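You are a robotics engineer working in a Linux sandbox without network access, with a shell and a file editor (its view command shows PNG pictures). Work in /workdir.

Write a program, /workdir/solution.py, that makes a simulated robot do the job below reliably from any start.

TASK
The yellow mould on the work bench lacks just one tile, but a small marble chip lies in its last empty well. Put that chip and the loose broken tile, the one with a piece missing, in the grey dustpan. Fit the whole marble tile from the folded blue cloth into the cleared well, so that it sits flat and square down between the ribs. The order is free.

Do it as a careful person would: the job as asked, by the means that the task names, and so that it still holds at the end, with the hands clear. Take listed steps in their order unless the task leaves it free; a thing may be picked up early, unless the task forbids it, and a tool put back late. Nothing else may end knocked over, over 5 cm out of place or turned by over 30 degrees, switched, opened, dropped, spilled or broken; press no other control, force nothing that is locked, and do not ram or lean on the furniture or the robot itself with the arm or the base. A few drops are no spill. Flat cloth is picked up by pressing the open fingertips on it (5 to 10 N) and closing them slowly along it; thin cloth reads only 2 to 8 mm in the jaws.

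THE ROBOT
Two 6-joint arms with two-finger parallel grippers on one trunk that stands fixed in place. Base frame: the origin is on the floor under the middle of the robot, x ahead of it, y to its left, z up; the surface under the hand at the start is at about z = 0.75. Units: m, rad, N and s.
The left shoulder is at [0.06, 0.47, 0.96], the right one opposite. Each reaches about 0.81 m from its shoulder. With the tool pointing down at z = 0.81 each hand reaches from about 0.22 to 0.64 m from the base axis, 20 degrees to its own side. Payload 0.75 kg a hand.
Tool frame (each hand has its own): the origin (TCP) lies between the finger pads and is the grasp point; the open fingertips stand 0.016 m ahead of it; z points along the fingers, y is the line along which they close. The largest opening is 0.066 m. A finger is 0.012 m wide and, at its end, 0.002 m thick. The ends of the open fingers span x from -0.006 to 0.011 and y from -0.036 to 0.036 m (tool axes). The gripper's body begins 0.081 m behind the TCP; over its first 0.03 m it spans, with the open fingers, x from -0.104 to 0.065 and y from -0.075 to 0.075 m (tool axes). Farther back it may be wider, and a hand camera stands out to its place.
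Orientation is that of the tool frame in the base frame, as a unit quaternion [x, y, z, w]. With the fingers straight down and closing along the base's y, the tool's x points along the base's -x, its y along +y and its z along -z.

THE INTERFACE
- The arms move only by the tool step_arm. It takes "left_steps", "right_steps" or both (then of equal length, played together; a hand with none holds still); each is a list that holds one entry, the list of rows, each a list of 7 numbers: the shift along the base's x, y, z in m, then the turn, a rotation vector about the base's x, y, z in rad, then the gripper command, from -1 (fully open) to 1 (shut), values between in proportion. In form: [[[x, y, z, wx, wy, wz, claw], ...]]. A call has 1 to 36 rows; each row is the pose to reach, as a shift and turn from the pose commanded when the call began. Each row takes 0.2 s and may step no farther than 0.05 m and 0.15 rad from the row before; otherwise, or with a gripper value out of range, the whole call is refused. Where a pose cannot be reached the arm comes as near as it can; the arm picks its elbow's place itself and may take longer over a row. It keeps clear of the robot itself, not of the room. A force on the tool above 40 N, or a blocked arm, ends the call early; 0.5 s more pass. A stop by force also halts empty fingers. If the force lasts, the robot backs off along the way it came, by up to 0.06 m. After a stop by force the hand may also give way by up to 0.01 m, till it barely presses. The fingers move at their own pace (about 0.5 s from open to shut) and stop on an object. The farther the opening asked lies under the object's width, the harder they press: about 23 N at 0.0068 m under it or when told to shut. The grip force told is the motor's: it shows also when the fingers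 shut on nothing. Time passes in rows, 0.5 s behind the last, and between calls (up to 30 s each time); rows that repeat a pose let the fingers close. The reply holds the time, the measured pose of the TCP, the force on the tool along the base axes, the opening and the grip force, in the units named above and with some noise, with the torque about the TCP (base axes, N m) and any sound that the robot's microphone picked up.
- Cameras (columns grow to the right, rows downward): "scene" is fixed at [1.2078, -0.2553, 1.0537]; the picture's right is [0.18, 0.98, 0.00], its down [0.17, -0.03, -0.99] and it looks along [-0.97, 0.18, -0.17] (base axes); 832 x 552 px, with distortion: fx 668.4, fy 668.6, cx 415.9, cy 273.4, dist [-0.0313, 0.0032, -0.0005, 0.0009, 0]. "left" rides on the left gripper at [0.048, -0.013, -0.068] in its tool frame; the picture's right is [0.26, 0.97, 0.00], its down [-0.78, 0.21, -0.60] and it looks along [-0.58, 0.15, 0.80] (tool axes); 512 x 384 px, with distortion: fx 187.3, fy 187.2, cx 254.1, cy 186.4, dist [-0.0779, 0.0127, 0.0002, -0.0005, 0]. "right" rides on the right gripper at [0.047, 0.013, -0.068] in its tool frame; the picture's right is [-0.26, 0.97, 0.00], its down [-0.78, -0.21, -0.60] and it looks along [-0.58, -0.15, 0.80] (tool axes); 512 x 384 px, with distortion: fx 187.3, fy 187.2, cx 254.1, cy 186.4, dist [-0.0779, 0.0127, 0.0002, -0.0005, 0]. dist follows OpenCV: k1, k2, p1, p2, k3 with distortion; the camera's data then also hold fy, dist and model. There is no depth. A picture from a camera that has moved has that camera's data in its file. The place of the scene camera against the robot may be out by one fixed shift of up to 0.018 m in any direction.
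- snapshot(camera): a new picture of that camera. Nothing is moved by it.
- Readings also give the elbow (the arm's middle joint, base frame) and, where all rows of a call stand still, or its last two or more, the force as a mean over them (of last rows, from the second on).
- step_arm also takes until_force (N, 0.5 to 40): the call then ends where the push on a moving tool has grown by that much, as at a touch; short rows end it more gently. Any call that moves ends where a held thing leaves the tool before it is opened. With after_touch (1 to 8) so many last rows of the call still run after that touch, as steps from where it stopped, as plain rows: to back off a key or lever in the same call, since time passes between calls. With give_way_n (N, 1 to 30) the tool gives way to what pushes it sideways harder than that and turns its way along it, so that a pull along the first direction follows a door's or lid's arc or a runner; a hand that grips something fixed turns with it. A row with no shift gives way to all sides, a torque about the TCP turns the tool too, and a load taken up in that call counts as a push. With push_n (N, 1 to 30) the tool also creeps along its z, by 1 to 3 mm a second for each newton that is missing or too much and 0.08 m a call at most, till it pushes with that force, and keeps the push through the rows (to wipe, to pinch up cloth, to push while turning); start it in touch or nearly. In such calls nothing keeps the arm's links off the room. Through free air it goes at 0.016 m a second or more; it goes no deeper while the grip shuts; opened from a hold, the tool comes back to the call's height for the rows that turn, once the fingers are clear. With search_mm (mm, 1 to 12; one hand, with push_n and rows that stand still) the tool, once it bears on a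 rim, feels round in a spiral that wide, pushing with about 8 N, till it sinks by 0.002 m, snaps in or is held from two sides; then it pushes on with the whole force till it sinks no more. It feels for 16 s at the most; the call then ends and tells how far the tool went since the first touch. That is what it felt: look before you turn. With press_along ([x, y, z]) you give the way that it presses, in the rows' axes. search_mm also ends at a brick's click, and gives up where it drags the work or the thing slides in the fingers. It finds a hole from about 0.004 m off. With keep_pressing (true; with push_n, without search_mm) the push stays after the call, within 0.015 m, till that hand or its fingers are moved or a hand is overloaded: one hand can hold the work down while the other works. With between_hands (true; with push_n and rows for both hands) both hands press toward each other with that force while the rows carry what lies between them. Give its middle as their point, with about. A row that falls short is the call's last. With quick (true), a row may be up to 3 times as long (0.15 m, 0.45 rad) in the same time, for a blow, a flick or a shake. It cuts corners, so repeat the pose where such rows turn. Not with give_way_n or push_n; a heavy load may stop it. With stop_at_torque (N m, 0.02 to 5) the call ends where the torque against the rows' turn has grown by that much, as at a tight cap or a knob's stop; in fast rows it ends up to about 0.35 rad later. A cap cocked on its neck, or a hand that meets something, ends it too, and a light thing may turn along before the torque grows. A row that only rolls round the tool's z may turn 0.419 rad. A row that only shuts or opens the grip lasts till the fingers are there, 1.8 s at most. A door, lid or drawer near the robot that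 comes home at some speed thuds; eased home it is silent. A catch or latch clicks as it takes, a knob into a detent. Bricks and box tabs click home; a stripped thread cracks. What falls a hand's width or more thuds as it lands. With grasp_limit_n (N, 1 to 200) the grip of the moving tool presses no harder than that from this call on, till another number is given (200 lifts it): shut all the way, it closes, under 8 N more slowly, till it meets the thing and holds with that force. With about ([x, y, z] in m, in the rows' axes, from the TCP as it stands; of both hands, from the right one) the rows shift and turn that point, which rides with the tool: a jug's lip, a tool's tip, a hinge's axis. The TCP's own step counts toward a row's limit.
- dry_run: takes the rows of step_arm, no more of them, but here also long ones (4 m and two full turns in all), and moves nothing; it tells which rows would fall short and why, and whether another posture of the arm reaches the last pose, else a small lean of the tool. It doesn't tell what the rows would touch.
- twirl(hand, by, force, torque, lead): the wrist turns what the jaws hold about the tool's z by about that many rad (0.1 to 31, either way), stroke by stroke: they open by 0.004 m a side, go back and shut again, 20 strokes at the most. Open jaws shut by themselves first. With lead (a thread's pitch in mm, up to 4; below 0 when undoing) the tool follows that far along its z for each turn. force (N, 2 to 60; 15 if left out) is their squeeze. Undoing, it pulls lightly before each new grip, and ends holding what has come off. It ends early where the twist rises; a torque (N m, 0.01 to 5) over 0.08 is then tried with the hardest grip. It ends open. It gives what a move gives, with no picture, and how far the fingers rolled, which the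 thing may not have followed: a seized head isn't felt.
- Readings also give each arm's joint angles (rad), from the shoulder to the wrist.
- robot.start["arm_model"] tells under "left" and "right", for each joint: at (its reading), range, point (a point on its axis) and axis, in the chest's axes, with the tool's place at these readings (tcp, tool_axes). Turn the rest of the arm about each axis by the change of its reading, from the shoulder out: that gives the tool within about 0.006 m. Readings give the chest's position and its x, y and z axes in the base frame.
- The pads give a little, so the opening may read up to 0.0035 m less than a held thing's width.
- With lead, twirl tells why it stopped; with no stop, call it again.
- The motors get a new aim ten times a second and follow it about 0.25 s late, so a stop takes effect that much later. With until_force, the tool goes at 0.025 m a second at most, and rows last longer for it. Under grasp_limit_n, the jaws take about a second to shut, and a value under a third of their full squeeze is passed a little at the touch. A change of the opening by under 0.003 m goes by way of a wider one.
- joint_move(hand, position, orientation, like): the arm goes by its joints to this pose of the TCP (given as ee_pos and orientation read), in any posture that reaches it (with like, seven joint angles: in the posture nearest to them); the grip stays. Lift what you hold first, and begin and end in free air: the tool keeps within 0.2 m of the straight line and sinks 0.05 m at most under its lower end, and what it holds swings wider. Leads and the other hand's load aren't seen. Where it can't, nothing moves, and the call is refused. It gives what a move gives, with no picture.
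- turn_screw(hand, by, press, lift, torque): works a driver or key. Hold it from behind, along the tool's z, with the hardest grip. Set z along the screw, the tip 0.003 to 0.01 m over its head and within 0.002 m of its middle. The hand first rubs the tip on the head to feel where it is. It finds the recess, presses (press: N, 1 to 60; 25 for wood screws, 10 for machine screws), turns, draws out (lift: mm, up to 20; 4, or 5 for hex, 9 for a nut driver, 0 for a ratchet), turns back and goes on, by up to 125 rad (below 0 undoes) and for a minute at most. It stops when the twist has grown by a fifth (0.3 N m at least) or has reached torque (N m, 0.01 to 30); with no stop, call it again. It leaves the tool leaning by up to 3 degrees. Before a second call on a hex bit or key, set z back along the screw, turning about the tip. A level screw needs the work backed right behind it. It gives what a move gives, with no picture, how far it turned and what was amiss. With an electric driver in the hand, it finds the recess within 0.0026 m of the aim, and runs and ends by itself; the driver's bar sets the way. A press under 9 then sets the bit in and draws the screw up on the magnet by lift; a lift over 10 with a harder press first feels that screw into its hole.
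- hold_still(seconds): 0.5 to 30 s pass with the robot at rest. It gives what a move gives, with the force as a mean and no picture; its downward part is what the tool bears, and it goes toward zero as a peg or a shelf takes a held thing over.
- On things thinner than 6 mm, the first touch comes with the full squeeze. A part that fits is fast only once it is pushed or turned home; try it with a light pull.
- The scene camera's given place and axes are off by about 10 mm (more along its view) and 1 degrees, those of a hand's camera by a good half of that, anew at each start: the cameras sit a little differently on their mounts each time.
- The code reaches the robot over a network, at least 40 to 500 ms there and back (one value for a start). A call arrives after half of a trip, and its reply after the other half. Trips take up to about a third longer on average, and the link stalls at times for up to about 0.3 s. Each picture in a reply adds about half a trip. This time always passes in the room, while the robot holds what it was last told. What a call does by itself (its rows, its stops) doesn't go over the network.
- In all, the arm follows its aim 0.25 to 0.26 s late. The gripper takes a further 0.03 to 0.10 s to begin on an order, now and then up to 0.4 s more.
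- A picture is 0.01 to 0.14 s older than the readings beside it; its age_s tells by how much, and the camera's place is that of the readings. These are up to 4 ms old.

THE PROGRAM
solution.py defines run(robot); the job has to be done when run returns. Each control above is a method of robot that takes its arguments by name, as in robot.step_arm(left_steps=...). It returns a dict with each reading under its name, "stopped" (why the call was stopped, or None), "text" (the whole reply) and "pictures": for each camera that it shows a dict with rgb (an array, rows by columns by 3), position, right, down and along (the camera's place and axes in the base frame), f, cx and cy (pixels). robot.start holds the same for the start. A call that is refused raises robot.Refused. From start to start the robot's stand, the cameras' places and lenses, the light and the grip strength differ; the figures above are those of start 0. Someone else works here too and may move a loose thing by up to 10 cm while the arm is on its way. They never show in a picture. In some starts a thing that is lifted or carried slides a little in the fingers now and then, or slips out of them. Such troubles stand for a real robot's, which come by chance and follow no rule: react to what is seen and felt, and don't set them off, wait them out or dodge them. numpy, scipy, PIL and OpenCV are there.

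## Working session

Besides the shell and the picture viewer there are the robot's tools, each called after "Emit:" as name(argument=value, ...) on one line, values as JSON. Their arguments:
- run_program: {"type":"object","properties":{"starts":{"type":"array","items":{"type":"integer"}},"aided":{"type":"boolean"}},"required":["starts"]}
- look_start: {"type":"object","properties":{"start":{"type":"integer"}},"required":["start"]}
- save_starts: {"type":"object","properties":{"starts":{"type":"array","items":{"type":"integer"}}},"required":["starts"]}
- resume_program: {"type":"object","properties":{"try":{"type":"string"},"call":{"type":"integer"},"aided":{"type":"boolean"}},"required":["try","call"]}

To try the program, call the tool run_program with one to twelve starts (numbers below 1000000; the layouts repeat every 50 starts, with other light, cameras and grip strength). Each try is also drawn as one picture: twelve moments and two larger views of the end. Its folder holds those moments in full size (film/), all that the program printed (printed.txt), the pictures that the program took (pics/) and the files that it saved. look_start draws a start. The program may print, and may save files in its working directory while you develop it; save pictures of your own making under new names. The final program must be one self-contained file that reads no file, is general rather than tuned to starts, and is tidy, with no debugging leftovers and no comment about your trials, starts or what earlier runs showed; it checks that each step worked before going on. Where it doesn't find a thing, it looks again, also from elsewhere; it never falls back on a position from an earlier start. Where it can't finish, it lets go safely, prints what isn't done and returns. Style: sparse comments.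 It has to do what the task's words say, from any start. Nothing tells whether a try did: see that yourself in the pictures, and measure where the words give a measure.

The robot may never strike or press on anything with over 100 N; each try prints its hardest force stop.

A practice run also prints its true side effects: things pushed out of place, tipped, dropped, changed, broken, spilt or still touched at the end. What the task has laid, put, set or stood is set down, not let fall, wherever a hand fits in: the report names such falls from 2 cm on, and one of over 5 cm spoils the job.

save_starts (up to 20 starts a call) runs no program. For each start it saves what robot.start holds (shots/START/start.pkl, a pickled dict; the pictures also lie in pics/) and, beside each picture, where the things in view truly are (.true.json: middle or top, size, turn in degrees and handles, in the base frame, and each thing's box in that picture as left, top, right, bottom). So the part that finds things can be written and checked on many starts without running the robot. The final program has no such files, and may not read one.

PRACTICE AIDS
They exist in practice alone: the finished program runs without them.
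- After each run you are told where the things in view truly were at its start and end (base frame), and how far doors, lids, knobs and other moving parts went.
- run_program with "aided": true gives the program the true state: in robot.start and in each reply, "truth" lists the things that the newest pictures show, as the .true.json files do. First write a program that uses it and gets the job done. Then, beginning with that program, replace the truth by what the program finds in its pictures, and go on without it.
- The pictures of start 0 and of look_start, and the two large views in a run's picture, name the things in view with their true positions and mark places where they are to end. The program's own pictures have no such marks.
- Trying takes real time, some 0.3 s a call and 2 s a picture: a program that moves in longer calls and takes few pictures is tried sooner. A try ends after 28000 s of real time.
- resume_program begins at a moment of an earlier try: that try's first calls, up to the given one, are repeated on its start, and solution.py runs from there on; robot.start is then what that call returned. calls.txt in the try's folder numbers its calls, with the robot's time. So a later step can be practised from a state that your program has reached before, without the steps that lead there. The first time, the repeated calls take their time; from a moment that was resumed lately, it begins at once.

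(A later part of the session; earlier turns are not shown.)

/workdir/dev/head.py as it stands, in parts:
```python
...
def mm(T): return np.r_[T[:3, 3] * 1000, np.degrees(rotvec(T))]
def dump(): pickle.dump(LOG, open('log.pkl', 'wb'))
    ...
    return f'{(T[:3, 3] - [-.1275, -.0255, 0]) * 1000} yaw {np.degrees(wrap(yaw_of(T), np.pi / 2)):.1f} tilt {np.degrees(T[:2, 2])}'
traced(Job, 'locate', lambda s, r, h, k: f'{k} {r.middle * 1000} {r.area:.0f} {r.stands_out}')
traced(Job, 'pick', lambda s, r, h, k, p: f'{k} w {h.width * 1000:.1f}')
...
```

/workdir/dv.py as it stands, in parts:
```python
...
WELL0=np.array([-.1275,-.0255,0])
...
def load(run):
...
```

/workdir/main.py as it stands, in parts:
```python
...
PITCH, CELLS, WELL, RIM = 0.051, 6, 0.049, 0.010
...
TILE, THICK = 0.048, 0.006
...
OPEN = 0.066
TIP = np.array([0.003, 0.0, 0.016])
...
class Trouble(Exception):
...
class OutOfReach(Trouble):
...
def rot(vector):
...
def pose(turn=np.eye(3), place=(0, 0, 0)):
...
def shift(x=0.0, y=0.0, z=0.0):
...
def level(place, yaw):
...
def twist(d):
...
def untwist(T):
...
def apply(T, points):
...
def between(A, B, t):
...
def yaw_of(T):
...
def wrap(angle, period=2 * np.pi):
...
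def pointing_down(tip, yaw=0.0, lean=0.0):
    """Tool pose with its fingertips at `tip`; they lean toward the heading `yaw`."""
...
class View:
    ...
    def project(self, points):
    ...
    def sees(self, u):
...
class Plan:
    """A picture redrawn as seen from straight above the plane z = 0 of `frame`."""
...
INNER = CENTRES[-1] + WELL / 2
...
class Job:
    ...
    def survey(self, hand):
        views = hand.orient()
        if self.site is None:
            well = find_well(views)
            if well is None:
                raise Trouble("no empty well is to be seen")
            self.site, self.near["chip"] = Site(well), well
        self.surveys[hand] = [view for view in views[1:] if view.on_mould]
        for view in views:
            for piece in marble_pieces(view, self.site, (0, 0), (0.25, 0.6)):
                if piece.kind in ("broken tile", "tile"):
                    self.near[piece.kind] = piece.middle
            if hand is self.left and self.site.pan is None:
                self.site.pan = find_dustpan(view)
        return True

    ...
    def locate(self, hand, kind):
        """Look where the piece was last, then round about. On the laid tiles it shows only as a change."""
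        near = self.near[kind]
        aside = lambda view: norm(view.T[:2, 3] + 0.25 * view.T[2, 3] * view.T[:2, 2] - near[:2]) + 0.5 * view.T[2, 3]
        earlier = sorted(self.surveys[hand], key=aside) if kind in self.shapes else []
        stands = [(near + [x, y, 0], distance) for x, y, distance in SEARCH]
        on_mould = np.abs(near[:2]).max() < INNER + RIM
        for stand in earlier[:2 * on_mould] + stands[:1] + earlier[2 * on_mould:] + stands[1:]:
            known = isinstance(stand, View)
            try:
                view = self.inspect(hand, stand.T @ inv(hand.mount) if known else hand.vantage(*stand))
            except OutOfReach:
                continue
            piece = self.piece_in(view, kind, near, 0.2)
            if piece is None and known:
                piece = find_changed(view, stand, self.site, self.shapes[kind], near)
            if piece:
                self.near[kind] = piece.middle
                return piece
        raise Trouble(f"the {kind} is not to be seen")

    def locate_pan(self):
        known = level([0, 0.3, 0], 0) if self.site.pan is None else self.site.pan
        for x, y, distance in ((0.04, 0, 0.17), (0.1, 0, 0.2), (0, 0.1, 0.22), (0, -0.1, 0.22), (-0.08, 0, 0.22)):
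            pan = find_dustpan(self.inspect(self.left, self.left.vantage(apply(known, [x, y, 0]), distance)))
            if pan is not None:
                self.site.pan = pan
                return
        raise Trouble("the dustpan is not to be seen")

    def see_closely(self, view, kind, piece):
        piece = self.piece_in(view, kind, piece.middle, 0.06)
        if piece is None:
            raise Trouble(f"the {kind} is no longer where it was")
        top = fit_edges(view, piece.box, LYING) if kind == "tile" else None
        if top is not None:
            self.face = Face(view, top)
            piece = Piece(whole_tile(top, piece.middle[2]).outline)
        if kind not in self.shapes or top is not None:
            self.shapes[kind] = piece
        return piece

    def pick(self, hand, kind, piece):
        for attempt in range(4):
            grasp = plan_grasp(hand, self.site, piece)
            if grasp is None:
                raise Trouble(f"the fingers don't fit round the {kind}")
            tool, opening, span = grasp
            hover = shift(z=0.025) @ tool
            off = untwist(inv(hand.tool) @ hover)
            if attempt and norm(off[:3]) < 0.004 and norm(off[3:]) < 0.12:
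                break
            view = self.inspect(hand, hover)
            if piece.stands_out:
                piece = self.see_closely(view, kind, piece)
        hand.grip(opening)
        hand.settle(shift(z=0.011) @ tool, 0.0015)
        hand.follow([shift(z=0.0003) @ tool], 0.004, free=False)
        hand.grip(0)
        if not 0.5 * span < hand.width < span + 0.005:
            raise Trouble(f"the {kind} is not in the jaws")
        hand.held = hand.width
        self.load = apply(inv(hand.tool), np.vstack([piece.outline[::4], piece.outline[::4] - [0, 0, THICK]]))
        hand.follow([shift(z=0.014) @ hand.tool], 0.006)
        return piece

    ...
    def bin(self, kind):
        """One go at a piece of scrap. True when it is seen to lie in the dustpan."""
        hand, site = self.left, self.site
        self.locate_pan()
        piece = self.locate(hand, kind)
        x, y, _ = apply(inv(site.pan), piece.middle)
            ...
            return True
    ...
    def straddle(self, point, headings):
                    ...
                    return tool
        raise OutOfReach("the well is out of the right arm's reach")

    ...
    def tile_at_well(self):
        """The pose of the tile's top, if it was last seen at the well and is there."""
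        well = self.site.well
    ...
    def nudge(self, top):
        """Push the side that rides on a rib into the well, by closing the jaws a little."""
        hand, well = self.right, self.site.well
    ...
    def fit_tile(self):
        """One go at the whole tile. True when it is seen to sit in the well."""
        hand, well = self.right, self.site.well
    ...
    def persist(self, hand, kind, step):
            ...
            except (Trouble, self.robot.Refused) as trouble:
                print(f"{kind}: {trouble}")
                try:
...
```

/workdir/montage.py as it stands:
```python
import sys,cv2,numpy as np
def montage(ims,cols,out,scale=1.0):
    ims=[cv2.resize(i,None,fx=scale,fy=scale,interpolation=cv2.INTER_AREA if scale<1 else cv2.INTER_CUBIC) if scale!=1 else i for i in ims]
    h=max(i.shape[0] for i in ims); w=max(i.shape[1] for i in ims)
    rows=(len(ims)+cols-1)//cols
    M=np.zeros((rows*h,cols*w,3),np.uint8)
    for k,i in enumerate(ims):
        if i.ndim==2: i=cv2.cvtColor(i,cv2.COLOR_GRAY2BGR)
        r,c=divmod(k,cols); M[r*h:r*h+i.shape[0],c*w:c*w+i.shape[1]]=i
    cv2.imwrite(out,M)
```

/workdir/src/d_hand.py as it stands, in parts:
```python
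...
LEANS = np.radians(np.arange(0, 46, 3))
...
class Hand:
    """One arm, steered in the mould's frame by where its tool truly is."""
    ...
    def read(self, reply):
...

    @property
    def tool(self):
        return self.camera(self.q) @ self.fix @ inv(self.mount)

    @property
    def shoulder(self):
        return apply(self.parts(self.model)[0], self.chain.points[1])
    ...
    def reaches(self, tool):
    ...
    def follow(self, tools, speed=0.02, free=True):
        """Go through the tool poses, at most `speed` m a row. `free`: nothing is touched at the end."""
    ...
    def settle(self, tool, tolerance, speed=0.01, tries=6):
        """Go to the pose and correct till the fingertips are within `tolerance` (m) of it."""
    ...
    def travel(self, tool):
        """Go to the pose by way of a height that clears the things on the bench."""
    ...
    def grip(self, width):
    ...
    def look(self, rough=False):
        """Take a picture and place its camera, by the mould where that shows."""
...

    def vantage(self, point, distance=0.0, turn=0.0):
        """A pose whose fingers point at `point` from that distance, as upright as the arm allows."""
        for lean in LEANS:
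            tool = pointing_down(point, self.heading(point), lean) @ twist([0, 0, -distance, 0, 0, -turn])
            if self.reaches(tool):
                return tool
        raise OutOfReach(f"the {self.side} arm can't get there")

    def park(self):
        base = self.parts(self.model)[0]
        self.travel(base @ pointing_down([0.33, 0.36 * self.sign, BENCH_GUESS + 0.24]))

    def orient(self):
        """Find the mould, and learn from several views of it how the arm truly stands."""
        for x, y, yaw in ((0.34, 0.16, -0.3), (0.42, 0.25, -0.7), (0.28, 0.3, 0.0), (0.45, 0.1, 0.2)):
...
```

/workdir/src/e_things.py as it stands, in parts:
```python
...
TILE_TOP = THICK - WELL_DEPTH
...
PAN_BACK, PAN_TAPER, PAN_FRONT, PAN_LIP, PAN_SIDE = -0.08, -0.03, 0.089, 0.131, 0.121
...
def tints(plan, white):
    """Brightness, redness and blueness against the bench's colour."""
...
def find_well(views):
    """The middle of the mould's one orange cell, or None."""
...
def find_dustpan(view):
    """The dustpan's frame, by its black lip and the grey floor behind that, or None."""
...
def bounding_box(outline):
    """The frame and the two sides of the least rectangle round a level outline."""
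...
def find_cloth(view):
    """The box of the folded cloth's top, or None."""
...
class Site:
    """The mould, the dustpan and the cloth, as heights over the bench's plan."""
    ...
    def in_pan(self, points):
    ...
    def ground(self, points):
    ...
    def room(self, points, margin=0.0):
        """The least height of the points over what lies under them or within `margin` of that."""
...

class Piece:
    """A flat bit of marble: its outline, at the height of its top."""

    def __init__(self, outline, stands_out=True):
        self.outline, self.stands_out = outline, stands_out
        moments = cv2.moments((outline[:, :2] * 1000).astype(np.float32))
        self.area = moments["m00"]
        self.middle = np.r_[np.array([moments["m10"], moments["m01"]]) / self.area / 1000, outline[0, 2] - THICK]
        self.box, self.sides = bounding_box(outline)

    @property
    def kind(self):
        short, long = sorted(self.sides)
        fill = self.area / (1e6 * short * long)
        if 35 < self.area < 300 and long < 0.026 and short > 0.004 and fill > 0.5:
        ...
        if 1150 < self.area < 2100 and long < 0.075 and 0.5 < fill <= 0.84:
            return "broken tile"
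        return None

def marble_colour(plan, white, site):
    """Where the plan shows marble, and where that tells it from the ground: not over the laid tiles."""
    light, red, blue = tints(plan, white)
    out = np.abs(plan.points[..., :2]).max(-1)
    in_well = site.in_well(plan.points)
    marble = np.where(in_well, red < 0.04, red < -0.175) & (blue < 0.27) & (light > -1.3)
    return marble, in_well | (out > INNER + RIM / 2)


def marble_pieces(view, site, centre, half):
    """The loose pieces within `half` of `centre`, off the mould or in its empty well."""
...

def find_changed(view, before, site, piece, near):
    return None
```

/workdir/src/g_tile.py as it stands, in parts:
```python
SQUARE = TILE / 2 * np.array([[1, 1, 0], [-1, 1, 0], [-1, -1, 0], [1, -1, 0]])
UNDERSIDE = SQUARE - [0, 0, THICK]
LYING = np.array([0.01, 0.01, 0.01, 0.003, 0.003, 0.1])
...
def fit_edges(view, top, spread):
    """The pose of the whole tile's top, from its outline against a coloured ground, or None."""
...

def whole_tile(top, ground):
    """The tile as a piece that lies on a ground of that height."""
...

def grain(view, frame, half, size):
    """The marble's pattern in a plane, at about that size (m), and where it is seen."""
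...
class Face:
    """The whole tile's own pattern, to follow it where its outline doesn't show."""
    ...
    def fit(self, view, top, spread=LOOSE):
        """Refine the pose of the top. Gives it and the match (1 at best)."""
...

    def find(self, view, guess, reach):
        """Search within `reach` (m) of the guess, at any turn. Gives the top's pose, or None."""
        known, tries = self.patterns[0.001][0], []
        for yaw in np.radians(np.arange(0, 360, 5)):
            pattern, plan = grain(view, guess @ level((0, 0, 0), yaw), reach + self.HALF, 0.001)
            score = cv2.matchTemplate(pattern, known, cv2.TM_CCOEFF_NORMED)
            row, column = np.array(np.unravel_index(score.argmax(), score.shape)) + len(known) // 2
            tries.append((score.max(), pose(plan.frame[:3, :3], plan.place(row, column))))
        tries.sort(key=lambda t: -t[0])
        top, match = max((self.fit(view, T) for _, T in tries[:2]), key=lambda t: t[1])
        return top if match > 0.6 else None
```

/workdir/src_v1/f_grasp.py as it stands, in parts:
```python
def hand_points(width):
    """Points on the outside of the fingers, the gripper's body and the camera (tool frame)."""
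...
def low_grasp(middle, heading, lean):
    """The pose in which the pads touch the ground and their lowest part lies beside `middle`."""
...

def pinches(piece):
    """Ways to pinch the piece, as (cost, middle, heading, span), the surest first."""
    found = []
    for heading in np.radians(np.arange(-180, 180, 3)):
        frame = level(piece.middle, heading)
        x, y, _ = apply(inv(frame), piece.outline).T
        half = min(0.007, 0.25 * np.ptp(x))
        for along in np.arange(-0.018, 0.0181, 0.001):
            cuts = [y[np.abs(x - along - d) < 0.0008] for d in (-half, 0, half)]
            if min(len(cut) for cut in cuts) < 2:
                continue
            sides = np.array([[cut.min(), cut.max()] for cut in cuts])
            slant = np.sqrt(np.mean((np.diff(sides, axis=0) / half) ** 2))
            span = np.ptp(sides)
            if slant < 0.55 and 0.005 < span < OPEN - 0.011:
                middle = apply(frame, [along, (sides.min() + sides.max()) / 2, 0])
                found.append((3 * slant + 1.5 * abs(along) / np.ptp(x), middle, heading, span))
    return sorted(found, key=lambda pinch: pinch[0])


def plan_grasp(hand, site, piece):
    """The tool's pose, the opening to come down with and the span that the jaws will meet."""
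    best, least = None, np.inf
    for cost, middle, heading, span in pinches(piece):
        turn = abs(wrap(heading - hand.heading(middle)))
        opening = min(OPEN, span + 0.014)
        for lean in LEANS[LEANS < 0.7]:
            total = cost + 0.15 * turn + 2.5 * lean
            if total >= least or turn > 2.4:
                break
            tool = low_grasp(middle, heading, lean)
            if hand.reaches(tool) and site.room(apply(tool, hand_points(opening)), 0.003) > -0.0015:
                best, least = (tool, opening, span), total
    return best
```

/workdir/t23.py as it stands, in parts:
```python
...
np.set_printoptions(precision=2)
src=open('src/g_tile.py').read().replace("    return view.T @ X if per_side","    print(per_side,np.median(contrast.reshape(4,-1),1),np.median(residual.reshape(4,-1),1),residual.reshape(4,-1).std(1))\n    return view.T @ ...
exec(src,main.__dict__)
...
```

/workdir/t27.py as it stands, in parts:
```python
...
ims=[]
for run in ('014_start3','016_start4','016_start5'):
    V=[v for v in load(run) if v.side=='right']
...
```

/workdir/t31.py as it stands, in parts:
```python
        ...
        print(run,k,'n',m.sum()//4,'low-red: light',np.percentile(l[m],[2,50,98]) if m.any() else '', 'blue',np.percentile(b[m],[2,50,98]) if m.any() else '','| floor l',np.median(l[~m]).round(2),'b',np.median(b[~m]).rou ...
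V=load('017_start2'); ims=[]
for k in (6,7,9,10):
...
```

View /workdir/tmp/a.png

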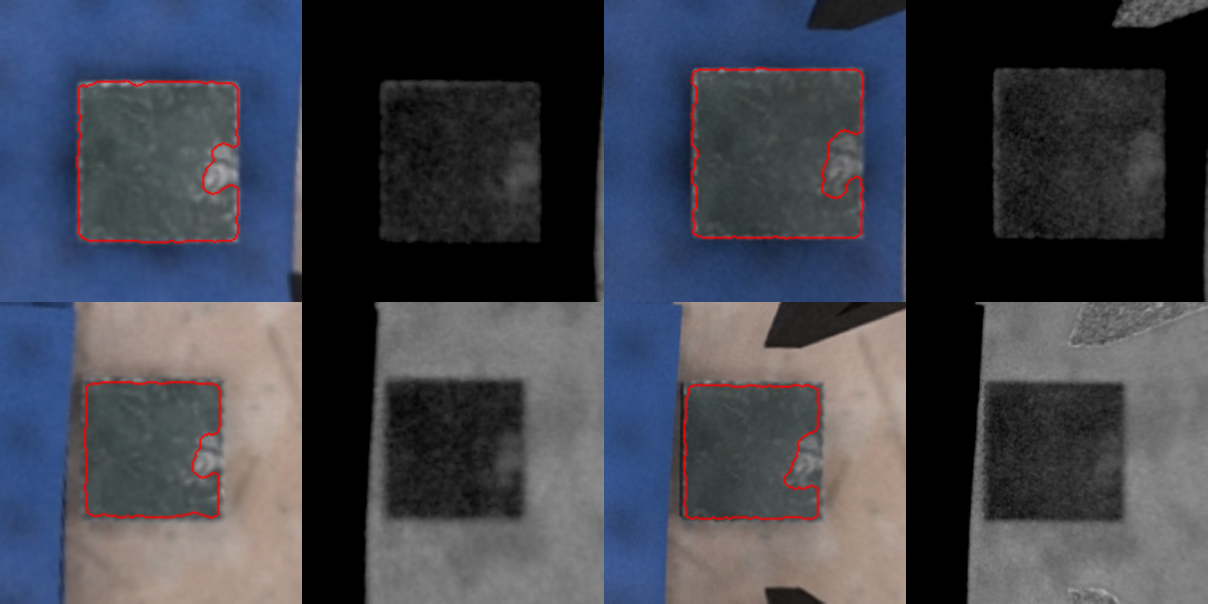

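```bash
cd /workdir && python3 - <<'E'
def sub(path, old, new, count=1):
    s=open(path).read()
    assert old in s, (path, old)
    open(path,'w').write(s.replace(old,new,count))

p='src/d_hand.py'
sub(p,'''    def vantage(self, point, distance=0.0, turn=0.0):
        """A pose whose fingers point at `point` from that distance, as upright as the arm allows."""
        for lean in LEANS:
            tool = pointing_down(point, self.heading(point), lean) @ twist([0, 0, -distance, 0, 0, -turn])
            if self.reaches(tool):
                return tool
        raise OutOfReach(f"the {self.side} arm can't get there")
''','''    def leaned(self, tool, pivot):
        """The pose, leaned about `pivot` no more than the arm needs to reach it."""
        axis = -rot([0, 0, self.heading(pivot)])[:, 1]
        for lean in LEANS:
            candidate = pose(rot(lean * axis), pivot) @ pose(place=-np.asarray(pivot)) @ tool
            if self.reaches(candidate):
                return candidate
        raise OutOfReach(f"the {self.side} arm can't get there")

    def vantage(self, point, distance, turn=0.0):
        """A pose whose fingers point at `point` from that distance."""
        return self.leaned(pointing_down(point, self.heading(point)) @ twist([0, 0, -distance, 0, 0, -turn]), point)
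''')
sub(p,'''    @property
    def shoulder(self):''','''    @property
    def tip(self):
        return apply(self.tool, TIP)

    @property
    def shoulder(self):''')

p='src/e_things.py'
s=open(p).read()
a=s.index('class Piece:'); b=s.index('    @property\n    def kind')
s=s[:a]+'''class Piece:
    """A flat bit of marble, by the outline of its top. `middle` lies on its underside."""

    def __init__(self, outline, tilt=np.eye(3)):
        self.outline, self.tilt = outline, tilt
        flat = outline @ tilt
        moments = cv2.moments((flat[:, :2] * 1000).astype(np.float32))
        self.area = moments["m00"]
        self.middle = tilt @ np.r_[np.array([moments["m10"], moments["m01"]]) / self.area / 1000, flat[0, 2] - THICK]
        box, self.sides = bounding_box(flat)
        self.box = pose(tilt) @ box
        self.by_change = False

'''+s[b:]
a=s.index('def marble_colour'); b=s.index('def marble_pieces')
s=s[:a]+'''def marble_colour(plan, white, site):
    """Where the plan shows marble, and where that tells it from the ground: not over the laid tiles."""
    light, red, blue = tints(plan, white)
    in_well = site.in_well(plan.points)
    by_pan = site.pan is None or norm(plan.points - site.pan[:3, 3], axis=-1) < 0.3
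    marble = (red < np.where(in_well, 0.04, np.where(by_pan, -0.175, -0.125))) & (blue > -0.2) & (blue < 0.27)
    return marble & (light > -1.3), in_well | (np.abs(plan.points[..., :2]).max(-1) > INNER + RIM / 2)


'''+s[b:]
a=s.index('def find_changed')
s=s[:a]+'''def find_changed(view, before, site, shape, near):
    """A piece of that shape that has come to lie on the mould since the same view was taken `before`.

    Gives a score, which is over 0.8 for a clear find, and the piece.
    """
    step = 0.0008
    now, then = (Plan(v, shift(near[0], near[1], TILE_TOP + THICK / 2), 0.11, step) for v in (view, before))
    seen = now.seen & then.seen
    if seen.mean() < 0.2:
        return 0.0, None
    new, old = (cv2.GaussianBlur(np.log(plan.rgb + 20), (0, 0), 1.2) for plan in (now, then))
    change = new - old - np.median((new - old)[seen], 0)
    clear = 0.08 + 2 * norm(np.gradient(old.mean(2)), axis=0)
    shade = np.clip(change.mean(2), -0.3, 0)
    other = np.minimum(norm(change - shade[..., None], axis=2) / clear, 1)
    marble, telling = marble_colour(now, view.white, site)
    evidence = (np.where(telling, marble, other - (1 - other) * np.minimum(-shade / clear, 1)) * seen).astype(np.float32)
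    allowed = seen & (np.abs(now.points[..., :2]).max(-1) < INNER + RIM + 0.02)
    outline = (shape.outline - shape.middle) @ shape.tilt
    size = int(norm(outline, axis=1).max() / step) + 8
    tries = []
    for yaw in np.radians(np.arange(0, 360, 5)):
        corners = (outline @ rot([0, 0, -yaw]) / step + size)[:, 1::-1]
        inside = cv2.fillPoly(np.zeros((2 * size + 1,) * 2, np.uint8), [np.round(corners).astype(np.int32)], 1)
        ring = cv2.dilate(inside, cv2.getStructuringElement(cv2.MORPH_ELLIPSE, (11, 11))) - inside
        score = cv2.filter2D(evidence, -1, (inside / inside.sum() - ring / ring.sum()).astype(np.float32)) * allowed
        tries.append((score.max(), yaw, now.points.reshape(-1, 3)[score.argmax()]))
    score, yaw, middle = max(tries, key=lambda t: t[0])
    piece = Piece(apply(level([*middle[:2], site.ground(middle)], yaw), outline))
    piece.by_change = True
    return score, piece
'''
open(p,'w').write(s)

p='src/f_grasp.py'
s=open(p).read()
a=s.index('def pinches')
s=s[:a]+'''def pinches(piece):
    """Ways to pinch the piece, as (cost, frame, span), the surest first. The jaws close along the frame's y."""
    found = []
    for heading in np.radians(np.arange(-180, 180, 3)):
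        frame = pose(piece.tilt @ rot([0, 0, heading]), piece.middle)
        x, y, _ = apply(inv(frame), piece.outline).T
        half = min(0.007, 0.25 * np.ptp(x))
        for along in np.arange(-0.018, 0.0181, 0.001):
            cuts = [y[np.abs(x - along - d) < 0.0008] for d in (-half, 0, half)]
            if min(len(cut) for cut in cuts) < 2:
                continue
            sides = np.array([[cut.min(), cut.max()] for cut in cuts])
            slant = np.sqrt(np.mean((np.diff(sides, axis=0) / half) ** 2))
            span = np.ptp(sides)
            if slant < 0.55 and 0.005 < span < OPEN - 0.011:
                middle = shift(along, (sides.min() + sides.max()) / 2)
                found.append((3 * slant + 1.5 * abs(along) / np.ptp(x), frame @ middle, span))
    return sorted(found, key=lambda pinch: pinch[0])


def plan_grasp(hand, site, piece, missed=()):
    """The tool's pose and the opening to come down with, or None. Poses like the `missed` ones are shunned."""
    best, least = None, np.inf
    leans = [(lean, low_grasp(np.zeros(3), 0, lean)) for lean in LEANS[LEANS < 0.7]]
    for cost, frame, span in pinches(piece):
        turn = abs(wrap(yaw_of(frame) - hand.heading(piece.middle)))
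        opening = min(OPEN, span + 0.014)
        for lean, grasp in leans:
            tool = frame @ grasp
            total = cost + 0.15 * turn + 2.5 * lean
            total += sum(norm((T - tool)[:3, 3]) < 0.015 and abs(T[:3, 1] @ tool[:3, 1]) > 0.95 for T in missed)
            if total >= least or turn > 2.4:
                break
            rise = max(0.0, -site.room(apply(tool, hand_points(opening)), 0.003))
            total += 400 * max(0.0, rise - 0.001)
            if rise < 0.004 and total < least and hand.reaches(tool):
                best, least = (shift(z=rise) @ tool, opening), total
    return best
'''
open(p,'w').write(s)

p='src/g_tile.py'
s=open(p).read()
a=s.index('def whole_tile'); b=s.index('def grain')
s=s[:a]+'''def whole_tile(top):
    outline = np.vstack([np.linspace(a, b, 96) for a, b in zip(SQUARE, np.roll(SQUARE, -1, 0))])
    return Piece(apply(top, outline), top[:3, :3] @ rot([0, 0, -yaw_of(top)]))


'''+s[b:]
a=s.index('    def find(self')
s=s[:a]+'''    def find(self, view, guess, reach):
        """Search within `reach` (m) of the guess, at any turn, also aslant. Gives the top's pose, or None."""
        known = self.patterns[0.001][0]
        middle = (len(known) - 1) / 2
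        turned = {yaw: cv2.warpAffine(known, cv2.getRotationMatrix2D((middle, middle), yaw, 1), known.shape)
                  for yaw in range(0, 360, 5)}
        slants = [0.5 * rot([0, 0, k * np.pi / 4])[0] for k in range(8)]
        for tilts in ([np.zeros(3)], slants):
            tries = []
            for tilt in tilts:
                pattern, plan = grain(view, guess @ pose(rot(tilt)), reach + self.HALF, 0.001)
                for yaw, template in turned.items():
                    score = cv2.matchTemplate(pattern, template, cv2.TM_CCOEFF_NORMED)
                    place = plan.place(*np.array(np.unravel_index(score.argmax(), score.shape)) + middle)
                    tries.append((score.max(), pose(plan.frame[:3, :3] @ rot([0, 0, np.radians(yaw)]), place)))
            for _, T in sorted(tries, key=lambda t: -t[0])[:3]:
                top, match = self.fit(view, T)
                if match > 0.6:
                    return self.fit(view, top)[0]
        return None
'''
open(p,'w').write(s)
E
cat > src/h_job.py <<'E'


TRIES, NUDGES = 12, 5
CLEARANCE = 0.01
# Where the scrap is laid and where it is carried in over the tapering side, in the dustpan's frame.
SPOTS = {"broken tile": (0.01, 0.02), "chip": (0.01, -0.05)}
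GATE = 0.06
# Where to look for a thing: a shift from its last place, and the distance.
SEARCH = [(0, 0, 0.11), (0.07, 0, 0.11), (-0.05, 0, 0.11), (0, 0.1, 0.11), (0, -0.1, 0.11),
          (0.05, 0.2, 0.18), (0.05, -0.2, 0.18)]
PAN_SEARCH = [(0.04, 0, 0.17), (0.1, 0, 0.2), (0, 0.1, 0.22), (0, -0.1, 0.22), (-0.08, 0, 0.22)]
QUARTERS = np.arange(-1, 3) * np.pi / 2


class Job:
    def __init__(self, robot):
        self.troubles = Trouble, robot.Refused, np.linalg.LinAlgError
        self.left, self.right = Hand(robot, "left"), Hand(robot, "right")
        self.site = self.face = self.load = None
        self.surveys, self.shapes, self.missed = {}, {}, []
        self.near = {"broken tile": np.array([-0.1, 0.25, 0]), "tile": np.array([-0.1, -0.35, 0])}

    def survey(self, hand):
        views = hand.orient()
        if self.site is None:
            well = find_well(views)
            if well is None:
                raise Trouble("no empty well is to be seen")
            self.site, self.near["chip"] = Site(well), well
        self.surveys[hand] = [view for view in views[1:] if view.on_mould]
        for view in views:
            if hand is self.left:
                self.site.pan = find_dustpan(view) if self.site.pan is None else self.site.pan
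            else:
                self.site.cloth = self.site.cloth or find_cloth(view)
            kind = "broken tile" if hand is self.left else "tile"
            piece = self.piece_in(view, kind, self.near[kind], 0.25)
            self.near[kind] = piece.middle if piece else self.near[kind]
        return True

    def inspect(self, hand, tool):
        if hand.claw > -1:
            hand.grip(OPEN)
        hand.travel(tool)
        view = hand.look()
        if hand is self.right:
            self.site.cloth = find_cloth(view) or self.site.cloth
        return view

    def piece_in(self, view, kind, near, half):
        pieces = sorted(marble_pieces(view, self.site, near, half), key=lambda p: norm(p.middle - near))
        if kind == "tile" and self.face:
            guesses = [(p.middle, 0.02) for p in pieces if 400 < p.area < 3000][:1] + [(near, min(half, 0.08))]
            for (x, y, z), reach in guesses:
                top = self.face.find(view, shift(x, y, max(z, 0) + THICK / 2), reach)
                if top is not None:
                    return whole_tile(top)
        elif kind == "tile":
            cloth = self.site.cloth
            pieces = [p for p in pieces if cloth and norm(p.middle - cloth[0][:3, 3]) < 0.15]
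        return next((p for p in pieces if p.kind == kind), None)

    def locate(self, hand, kind):
        """Look where the piece was last, then round about. On the laid tiles it may show only as a change."""
        near = self.near[kind]
        patch = near + np.pad(np.mgrid[-2:3, -2:3].reshape(2, -1).T * 0.02, ((0, 0), (0, 1)))
        worth = lambda view: view.sees(view.project(patch)).mean() / norm(view.T[:3, 3] - near)
        earlier = sorted(self.surveys[hand], key=worth, reverse=True)[:4] if kind in self.shapes else []
        fresh = [(near + [x, y, 0], distance) for x, y, distance in SEARCH]
        on_mould = np.abs(near[:2]).max() < INNER + RIM and kind != "tile"
        best = 0.0, None
        for stand in earlier + fresh if on_mould else fresh[:1] + earlier + fresh[1:]:
            again = isinstance(stand, View)
            try:
                view = self.inspect(hand, stand.T @ inv(hand.mount) if again else hand.vantage(*stand))
            except OutOfReach:
                continue
            piece = self.piece_in(view, kind, near, 0.2)
            if piece:
                best = np.inf, piece
            elif again:
                best = max(best, find_changed(view, stand, self.site, self.shapes[kind], near), key=lambda b: b[0])
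            if best[0] > 0.8:
                break
        if best[0] < 0.4:
            raise Trouble(f"the {kind} is not to be seen")
        self.near[kind] = best[1].middle
        return best[1]

    def locate_pan(self):
        known = level([0, 0.3, 0], 0) if self.site.pan is None else self.site.pan
        for x, y, distance in PAN_SEARCH:
            try:
                pan = find_dustpan(self.inspect(self.left, self.left.vantage(apply(known, [x, y, 0]), distance)))
            except OutOfReach:
                continue
            if pan is not None:
                self.site.pan = pan
                return
        raise Trouble("the dustpan is not to be seen")

    def see_closely(self, view, kind, piece):
        """The piece as the hovering hand sees it. Its shape, and the whole tile's pattern, are learnt."""
        piece = self.piece_in(view, kind, piece.middle, 0.06) or (piece if piece.by_change else None)
        if piece is None:
            raise Trouble(f"the {kind} is no longer where it was")
        if kind == "tile" and not (self.face and self.face.find(view, piece.box, 0.005) is not None):
            top = fit_edges(view, piece.box, LYING)
            if top is not None:
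                self.face, piece = Face(view, top), whole_tile(top)
        self.shapes.setdefault(kind, piece)
        return piece

    def pick(self, hand, kind, piece):
        """Grasp the piece and lift it. Gives the pose of its top in the tool's frame."""
        for attempt in range(4):
            grasp = plan_grasp(hand, self.site, piece, self.missed)
            if grasp is None:
                raise Trouble(f"the fingers don't fit round the {kind}")
            tool, opening = grasp
            above = lambda height: pose(place=height * piece.tilt[:, 2]) @ tool
            off = untwist(inv(hand.tool) @ above(0.025))
            if attempt and norm(off[:3]) < 0.004 and norm(off[3:]) < 0.12:
                break
            piece = self.see_closely(self.inspect(hand, above(0.025)), kind, piece)
        self.missed.append(tool)
        hand.grip(opening)
        hand.settle(above(0.011), 0.0015)
        hand.follow([above(0.0003)], 0.004, free=False)
        hand.grip(0)
        if not 0.5 * piece.sides.min() < hand.width < piece.sides.max() + 0.005:
            hand.grip(opening)
            hand.follow([above(0.025)], 0.008)
            raise Trouble(f"the {kind} is not in the jaws")
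        self.missed.clear()
        hand.held, to_tool = hand.width, inv(hand.tool)
        self.load = apply(to_tool, np.vstack([piece.outline[::4], piece.outline[::4] - THICK * piece.tilt[:, 2]]))
        hand.follow([shift(z=0.014) @ hand.tool], 0.006)
        return to_tool @ piece.box

    def carry(self, hand, corners, heading):
        """Carry the load low along the corners, and turn the hand upright to that heading."""
        start, points = hand.tool, np.vstack([self.load, hand_points(hand.width)])
        corners = [hand.tip] + list(corners)
        route = np.vstack([np.linspace(a, b, int(norm(a - b) / 0.015) + 2)[1:] for a, b in zip(corners, corners[1:])])
        tools = []
        for k, point in enumerate(route * [1, 1, 0] + [0, 0, 0.025]):
            turn = between(start, pointing_down(point, heading), min(1.0, k / 11) ** 2)[:3, :3]
            tools.append(hand.leaned(pose(turn, point - turn @ TIP), point))
        rises = np.array([CLEARANCE - self.site.room(apply(tool, points), 0.008) for tool in tools])
        rises = (rises - 0.008 * np.abs(np.subtract.outer(*[np.arange(len(rises))] * 2))).max(1)
        tools = [shift(z=rise) @ tool for rise, tool in zip(rises, tools)]
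        hand.follow([shift(z=max(0.0, apply(tools[0], TIP)[2] - hand.tip[2])) @ start] + tools, 0.02)

    def release(self, hand):
        hand.grip(hand.width + 0.012)
        self.load = None
        hand.follow([shift(z=0.022) @ hand.tool], 0.008)

    def set_down(self, hand):
        points = apply(hand.tool, np.vstack([self.load, hand_points(hand.width)]))
        hand.follow([shift(z=-self.site.room(points) - 0.001) @ hand.tool], 0.004, free=False)
        self.release(hand)

    def bin(self, kind):
        """One go at a piece of scrap. True when it is seen to lie in the dustpan."""
        hand, site = self.left, self.site
        self.locate_pan()
        piece = self.locate(hand, kind)
        x, y, _ = apply(inv(site.pan), piece.middle)
        well_inside = abs(x) < 0.065 and abs(y) < PAN_SIDE - 0.025
        if well_inside or (site.in_pan(piece.middle) and plan_grasp(hand, site, piece) is None):
            return True
        self.pick(hand, kind, piece)
        outside, inside = np.sign(y) * (PAN_SIDE + 0.05), np.sign(y) * (PAN_SIDE - 0.05)
        corners = [(x, outside)] if x < PAN_BACK and abs(y) < abs(outside) else []
        if x < PAN_BACK or abs(y) > PAN_SIDE:
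            corners += [(GATE, outside), (GATE, inside)]
        corners = apply(site.pan, [(*corner, 0) for corner in corners + [SPOTS[kind]]])
        self.carry(hand, corners, hand.heading(corners[-1]))
        hand.look()
        self.set_down(hand)
        self.near[kind] = corners[-1]
        return False

    def straddle(self, point, headings):
        """The most upright pose at `point` that the right arm reaches with one of the headings."""
        hand = self.right
        handy = [h for h in headings if abs(wrap(h - hand.heading(point))) < 1.6]
        for lean in LEANS:
            for heading in handy:
                tool = low_grasp(point, heading, lean)
                if hand.reaches(tool):
                    return tool
        raise OutOfReach("the well is out of the right arm's reach")

    def lay_on_well(self, hold):
        """`hold` is the pose of the tile's top in the tool's frame."""
        hand, well = self.right, self.site.well
        upright = self.straddle(well, QUARTERS)

        def over_well(height):
            tool = level((0, 0, 0), -wrap(yaw_of(upright @ hold), np.pi / 2)) @ upright
            underside, fingers = apply(tool @ hold, UNDERSIDE), apply(tool, hand_points(hand.width))
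            lowest = min(underside[:, 2].min(), fingers[:, 2].min())
            return shift(*well[:2] - underside.mean(0)[:2], TILE_TOP + height - lowest) @ tool

        self.carry(hand, [well], yaw_of(upright) + np.pi)
        for height in (CLEARANCE, 0.005):
            hand.follow([over_well(height)], 0.008)
            view = hand.look()
            top = self.face.find(view, hand.tool @ hold, 0.008) if self.face else None
            hold = hold if top is None else inv(hand.tool) @ top
        hand.settle(over_well(0.0015), 0.0007, 0.003)
        self.release(hand)
        self.near["tile"] = well

    def tile_at_well(self):
        """The pose of the tile's top, if it was last seen at the well and is there."""
        well = self.site.well
        if self.face is None or norm((self.near["tile"] - well)[:2]) > 0.012:
            return None
        view = self.inspect(self.right, shift(z=0.025) @ self.straddle(well, QUARTERS))
        return self.face.find(view, shift(*well + [0, 0, 0.004]), 0.015)

    def nudge(self, top):
        """Push the side that rides on a rib into the well, by closing the jaws a little."""
        hand, well = self.right, self.site.well
        corners = apply(top, UNDERSIDE) - well

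        def rides(bearing):
            x, _, z = apply(level((0, 0, 0), -bearing), corners).T
            return np.sort(x + 0.5 * z)[-2:].sum()

        bearing = max(QUARTERS, key=rides)
        outward = rot([0, 0, bearing])[:, 0]
        place = well - 0.0025 * outward + [0, 0, TILE_TOP + 0.0013]
        tool = self.straddle(place, [bearing - np.pi / 2, bearing + np.pi / 2])
        self.inspect(hand, shift(z=0.012) @ tool)
        hand.settle(tool, 0.0008, 0.004)
        hand.look()
        pad = TILE - WELL / 2 - 0.0007
        hand.grip(2 * (pad - (hand.tip - well) @ outward))
        hand.grip(OPEN)
        hand.follow([shift(z=0.022) @ hand.tool], 0.008)

    def fit_tile(self):
        """One go at the whole tile. True when it is seen to sit in the well."""
        hand, well = self.right, self.site.well
        top = self.tile_at_well()
        if top is None:
            piece = self.locate(hand, "tile")
            top = self.tile_at_well()
        for nudges in range(NUDGES + 1):
            if top is None:
                break
            off, askew = np.abs(top[:2, 3] - well[:2]).max(), abs(wrap(yaw_of(top), np.pi / 2))
            if off < 0.002 and apply(top, SQUARE)[:, 2].max() < TILE_TOP + 0.0018:
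                return True
            piece = whole_tile(top)
            if off > 0.004 or askew > 0.04 or nudges == NUDGES:
                break
            self.nudge(top)
            top = self.tile_at_well()
        self.lay_on_well(self.pick(hand, "tile", piece))
        return False

    def recover(self, hand, kind):
        """Note where a load is now, set it down if it is still held, and open the hand."""
        try:
            if self.load is not None:
                self.near[kind] = hand.tip * [1, 1, 0]
                if hand.width > 0.6 * hand.held > 0:
                    self.set_down(hand)
        except self.troubles as trouble:
            print(f"{kind}: {trouble}")
        self.load = None
        hand.grip(OPEN)

    def persist(self, hand, kind, step, tries=TRIES):
        for _ in range(tries):
            try:
                if step():
                    return True
            except self.troubles as trouble:
                print(f"{kind}: {trouble}")
                self.recover(hand, kind)
        return False

    def well_is_clear(self):
        view = self.inspect(self.right, self.right.vantage(self.site.well, 0.08))
        return not any(self.site.in_well(p.middle) for p in marble_pieces(view, self.site, self.site.well, 0.04))

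    def work(self, done):
        left, right = self.left, self.right
        self.persist(right, "right hand", right.park, 3)
        if self.persist(left, "mould", lambda: self.survey(left), 3):
            for kind in SPOTS:
                done[kind] = self.persist(left, kind, lambda: self.bin(kind))
        self.persist(left, "left hand", left.park, 3)
        if self.persist(right, "mould", lambda: self.survey(right), 3) and self.persist(right, "well", self.well_is_clear, 2):
            done["tile"] = self.persist(right, "tile", self.fit_tile)
        self.persist(right, "right hand", right.park, 3)


def run(robot):
    done = {"broken tile": False, "chip": False, "tile": False}
    try:
        Job(robot).work(done)
    except (Trouble, robot.Refused) as trouble:
        print(f"Given up: {trouble}")
    for kind in SPOTS:
        if not done[kind]:
            print(f"Not done: the {kind} is not in the dustpan.")
    if not done["tile"]:
        print("Not done: the whole tile does not sit in the well.")
E
python3 - <<'E'
def sub(path, old, new, count=1):
    s=open(path).read()
    assert old in s, (path, old)
    open(path,'w').write(s.replace(old,new,count))
sub('/workdir/src/d_hand.py','''BENCH_GUESS + 0.24]))

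    def orient''','''BENCH_GUESS + 0.24]))
        return True

    def orient''')
sub('/workdir/dev/head.py','{r.stands_out}','{r.by_change} tilt {np.degrees(r.tilt[:2, 2])}')
E
cat > dev/full.py <<'E'
_run = run
def run(robot):
    try:
        _run(robot)
    finally:
        dump()
E
python3 build.py dev/head.py dev/full.py && cat > t32.py <<'E'
from dv import *
V=load('017_start2'); site=Site(WELL0); site.cloth=find_cloth(V[6]); print(mm(site.cloth[0]),site.cloth[1])
v=V[7]; pc=[p for p in marble_pieces(v,site,(-.105,-.4),0.07) if p.kind=='tile'][0]
top=fit_edges(v,pc.box,LYING); face=Face(v,top); print(mm(top))
for k,c,r in ((6,(-.1,-.4,.015),.02),(9,(-.11,-.33,.003),.08),(10,(-.11,-.33,.003),.02),(13,(-.127,-.025,.004),.015),(16,(-.127,-.025,.004),.015),(5,(-.127,-.025,.004),.08)):
    t=time.time(); T=face.find(V[k],shift(*c),r); print(k,None if T is None else (mm(T),round(face.fit(V[k],T)[1],2),mm(whole_tile(T).box),whole_tile(T).middle*1000),round(time.time()-t,1))
E
python3 t32.py
```

```text
[-104.2 -432.    12.     0.     0.    -1.2] [0.1 0.2]
[-104.6 -402.1   18.1   -0.    -0.    -0. ]
6 (array([-104.5, -402.1,   17.8,    0.1,    0.5,   -0. ]), np.float64(0.9), array([-104.5, -402.1,   17.8,    0.1,    0.5,   -0. ]), array([-104.5, -402.1,   11.8])) 0.6
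9 (array([-119.3, -326. ,   -3.3,   -0.1,    0.1,   -0.5]), np.float64(0.88), array([-119.3, -326. ,   -3.3,   -0.1,    0.1,   -0.5]), array([-119.3, -326. ,   -9.3])) 0.9
10 (array([-119.2, -326.2,   -2.4,   -0.2,    0.1,   -0.5]), np.float64(0.88), array([-119.2, -326.2,   -2.4,   -0.2,    0.1,   -0.5]), array([-119.2, -326.2,   -8.4])) 0.8
13 (array([-126.2,  -25.2,    3.8,   -0.4,   -5.6,   -0.2]), np.float64(0.9), array([-126.2,  -25.2,    3.8,   -0.4,   -5.6,   -0.2]), array([-125.7,  -25.2,   -2.2])) 0.8
16 (array([-128.1,  -25. ,    1.1,   -0.1,   -0.2,   -0.1]), np.float64(0.91), array([-128.1,  -25. ,    1.1,   -0.1,   -0.2,   -0.1]), array([-128.1,  -25. ,   -4.9])) 0.8
5 None 0.8
```

```bash
cd /workdir && cat > t33.py <<'E'
from dv import *
V=load('014_start3'); site=Site(WELL0); site.cloth=find_cloth(V[5])
v=V[7]; pc=[p for p in marble_pieces(v,site,(-.105,-.4),0.07) if p.kind=='tile'][0]
top=fit_edges(v,pc.box,LYING); face=Face(v,top)
T=face.find(V[-1],shift(-.11,-.09,.003),.08); print(mm(T))
E
python3 t33.py
```

```text
[-122.  -119.8    6.1   -0.1   -1.1   67.1]
```

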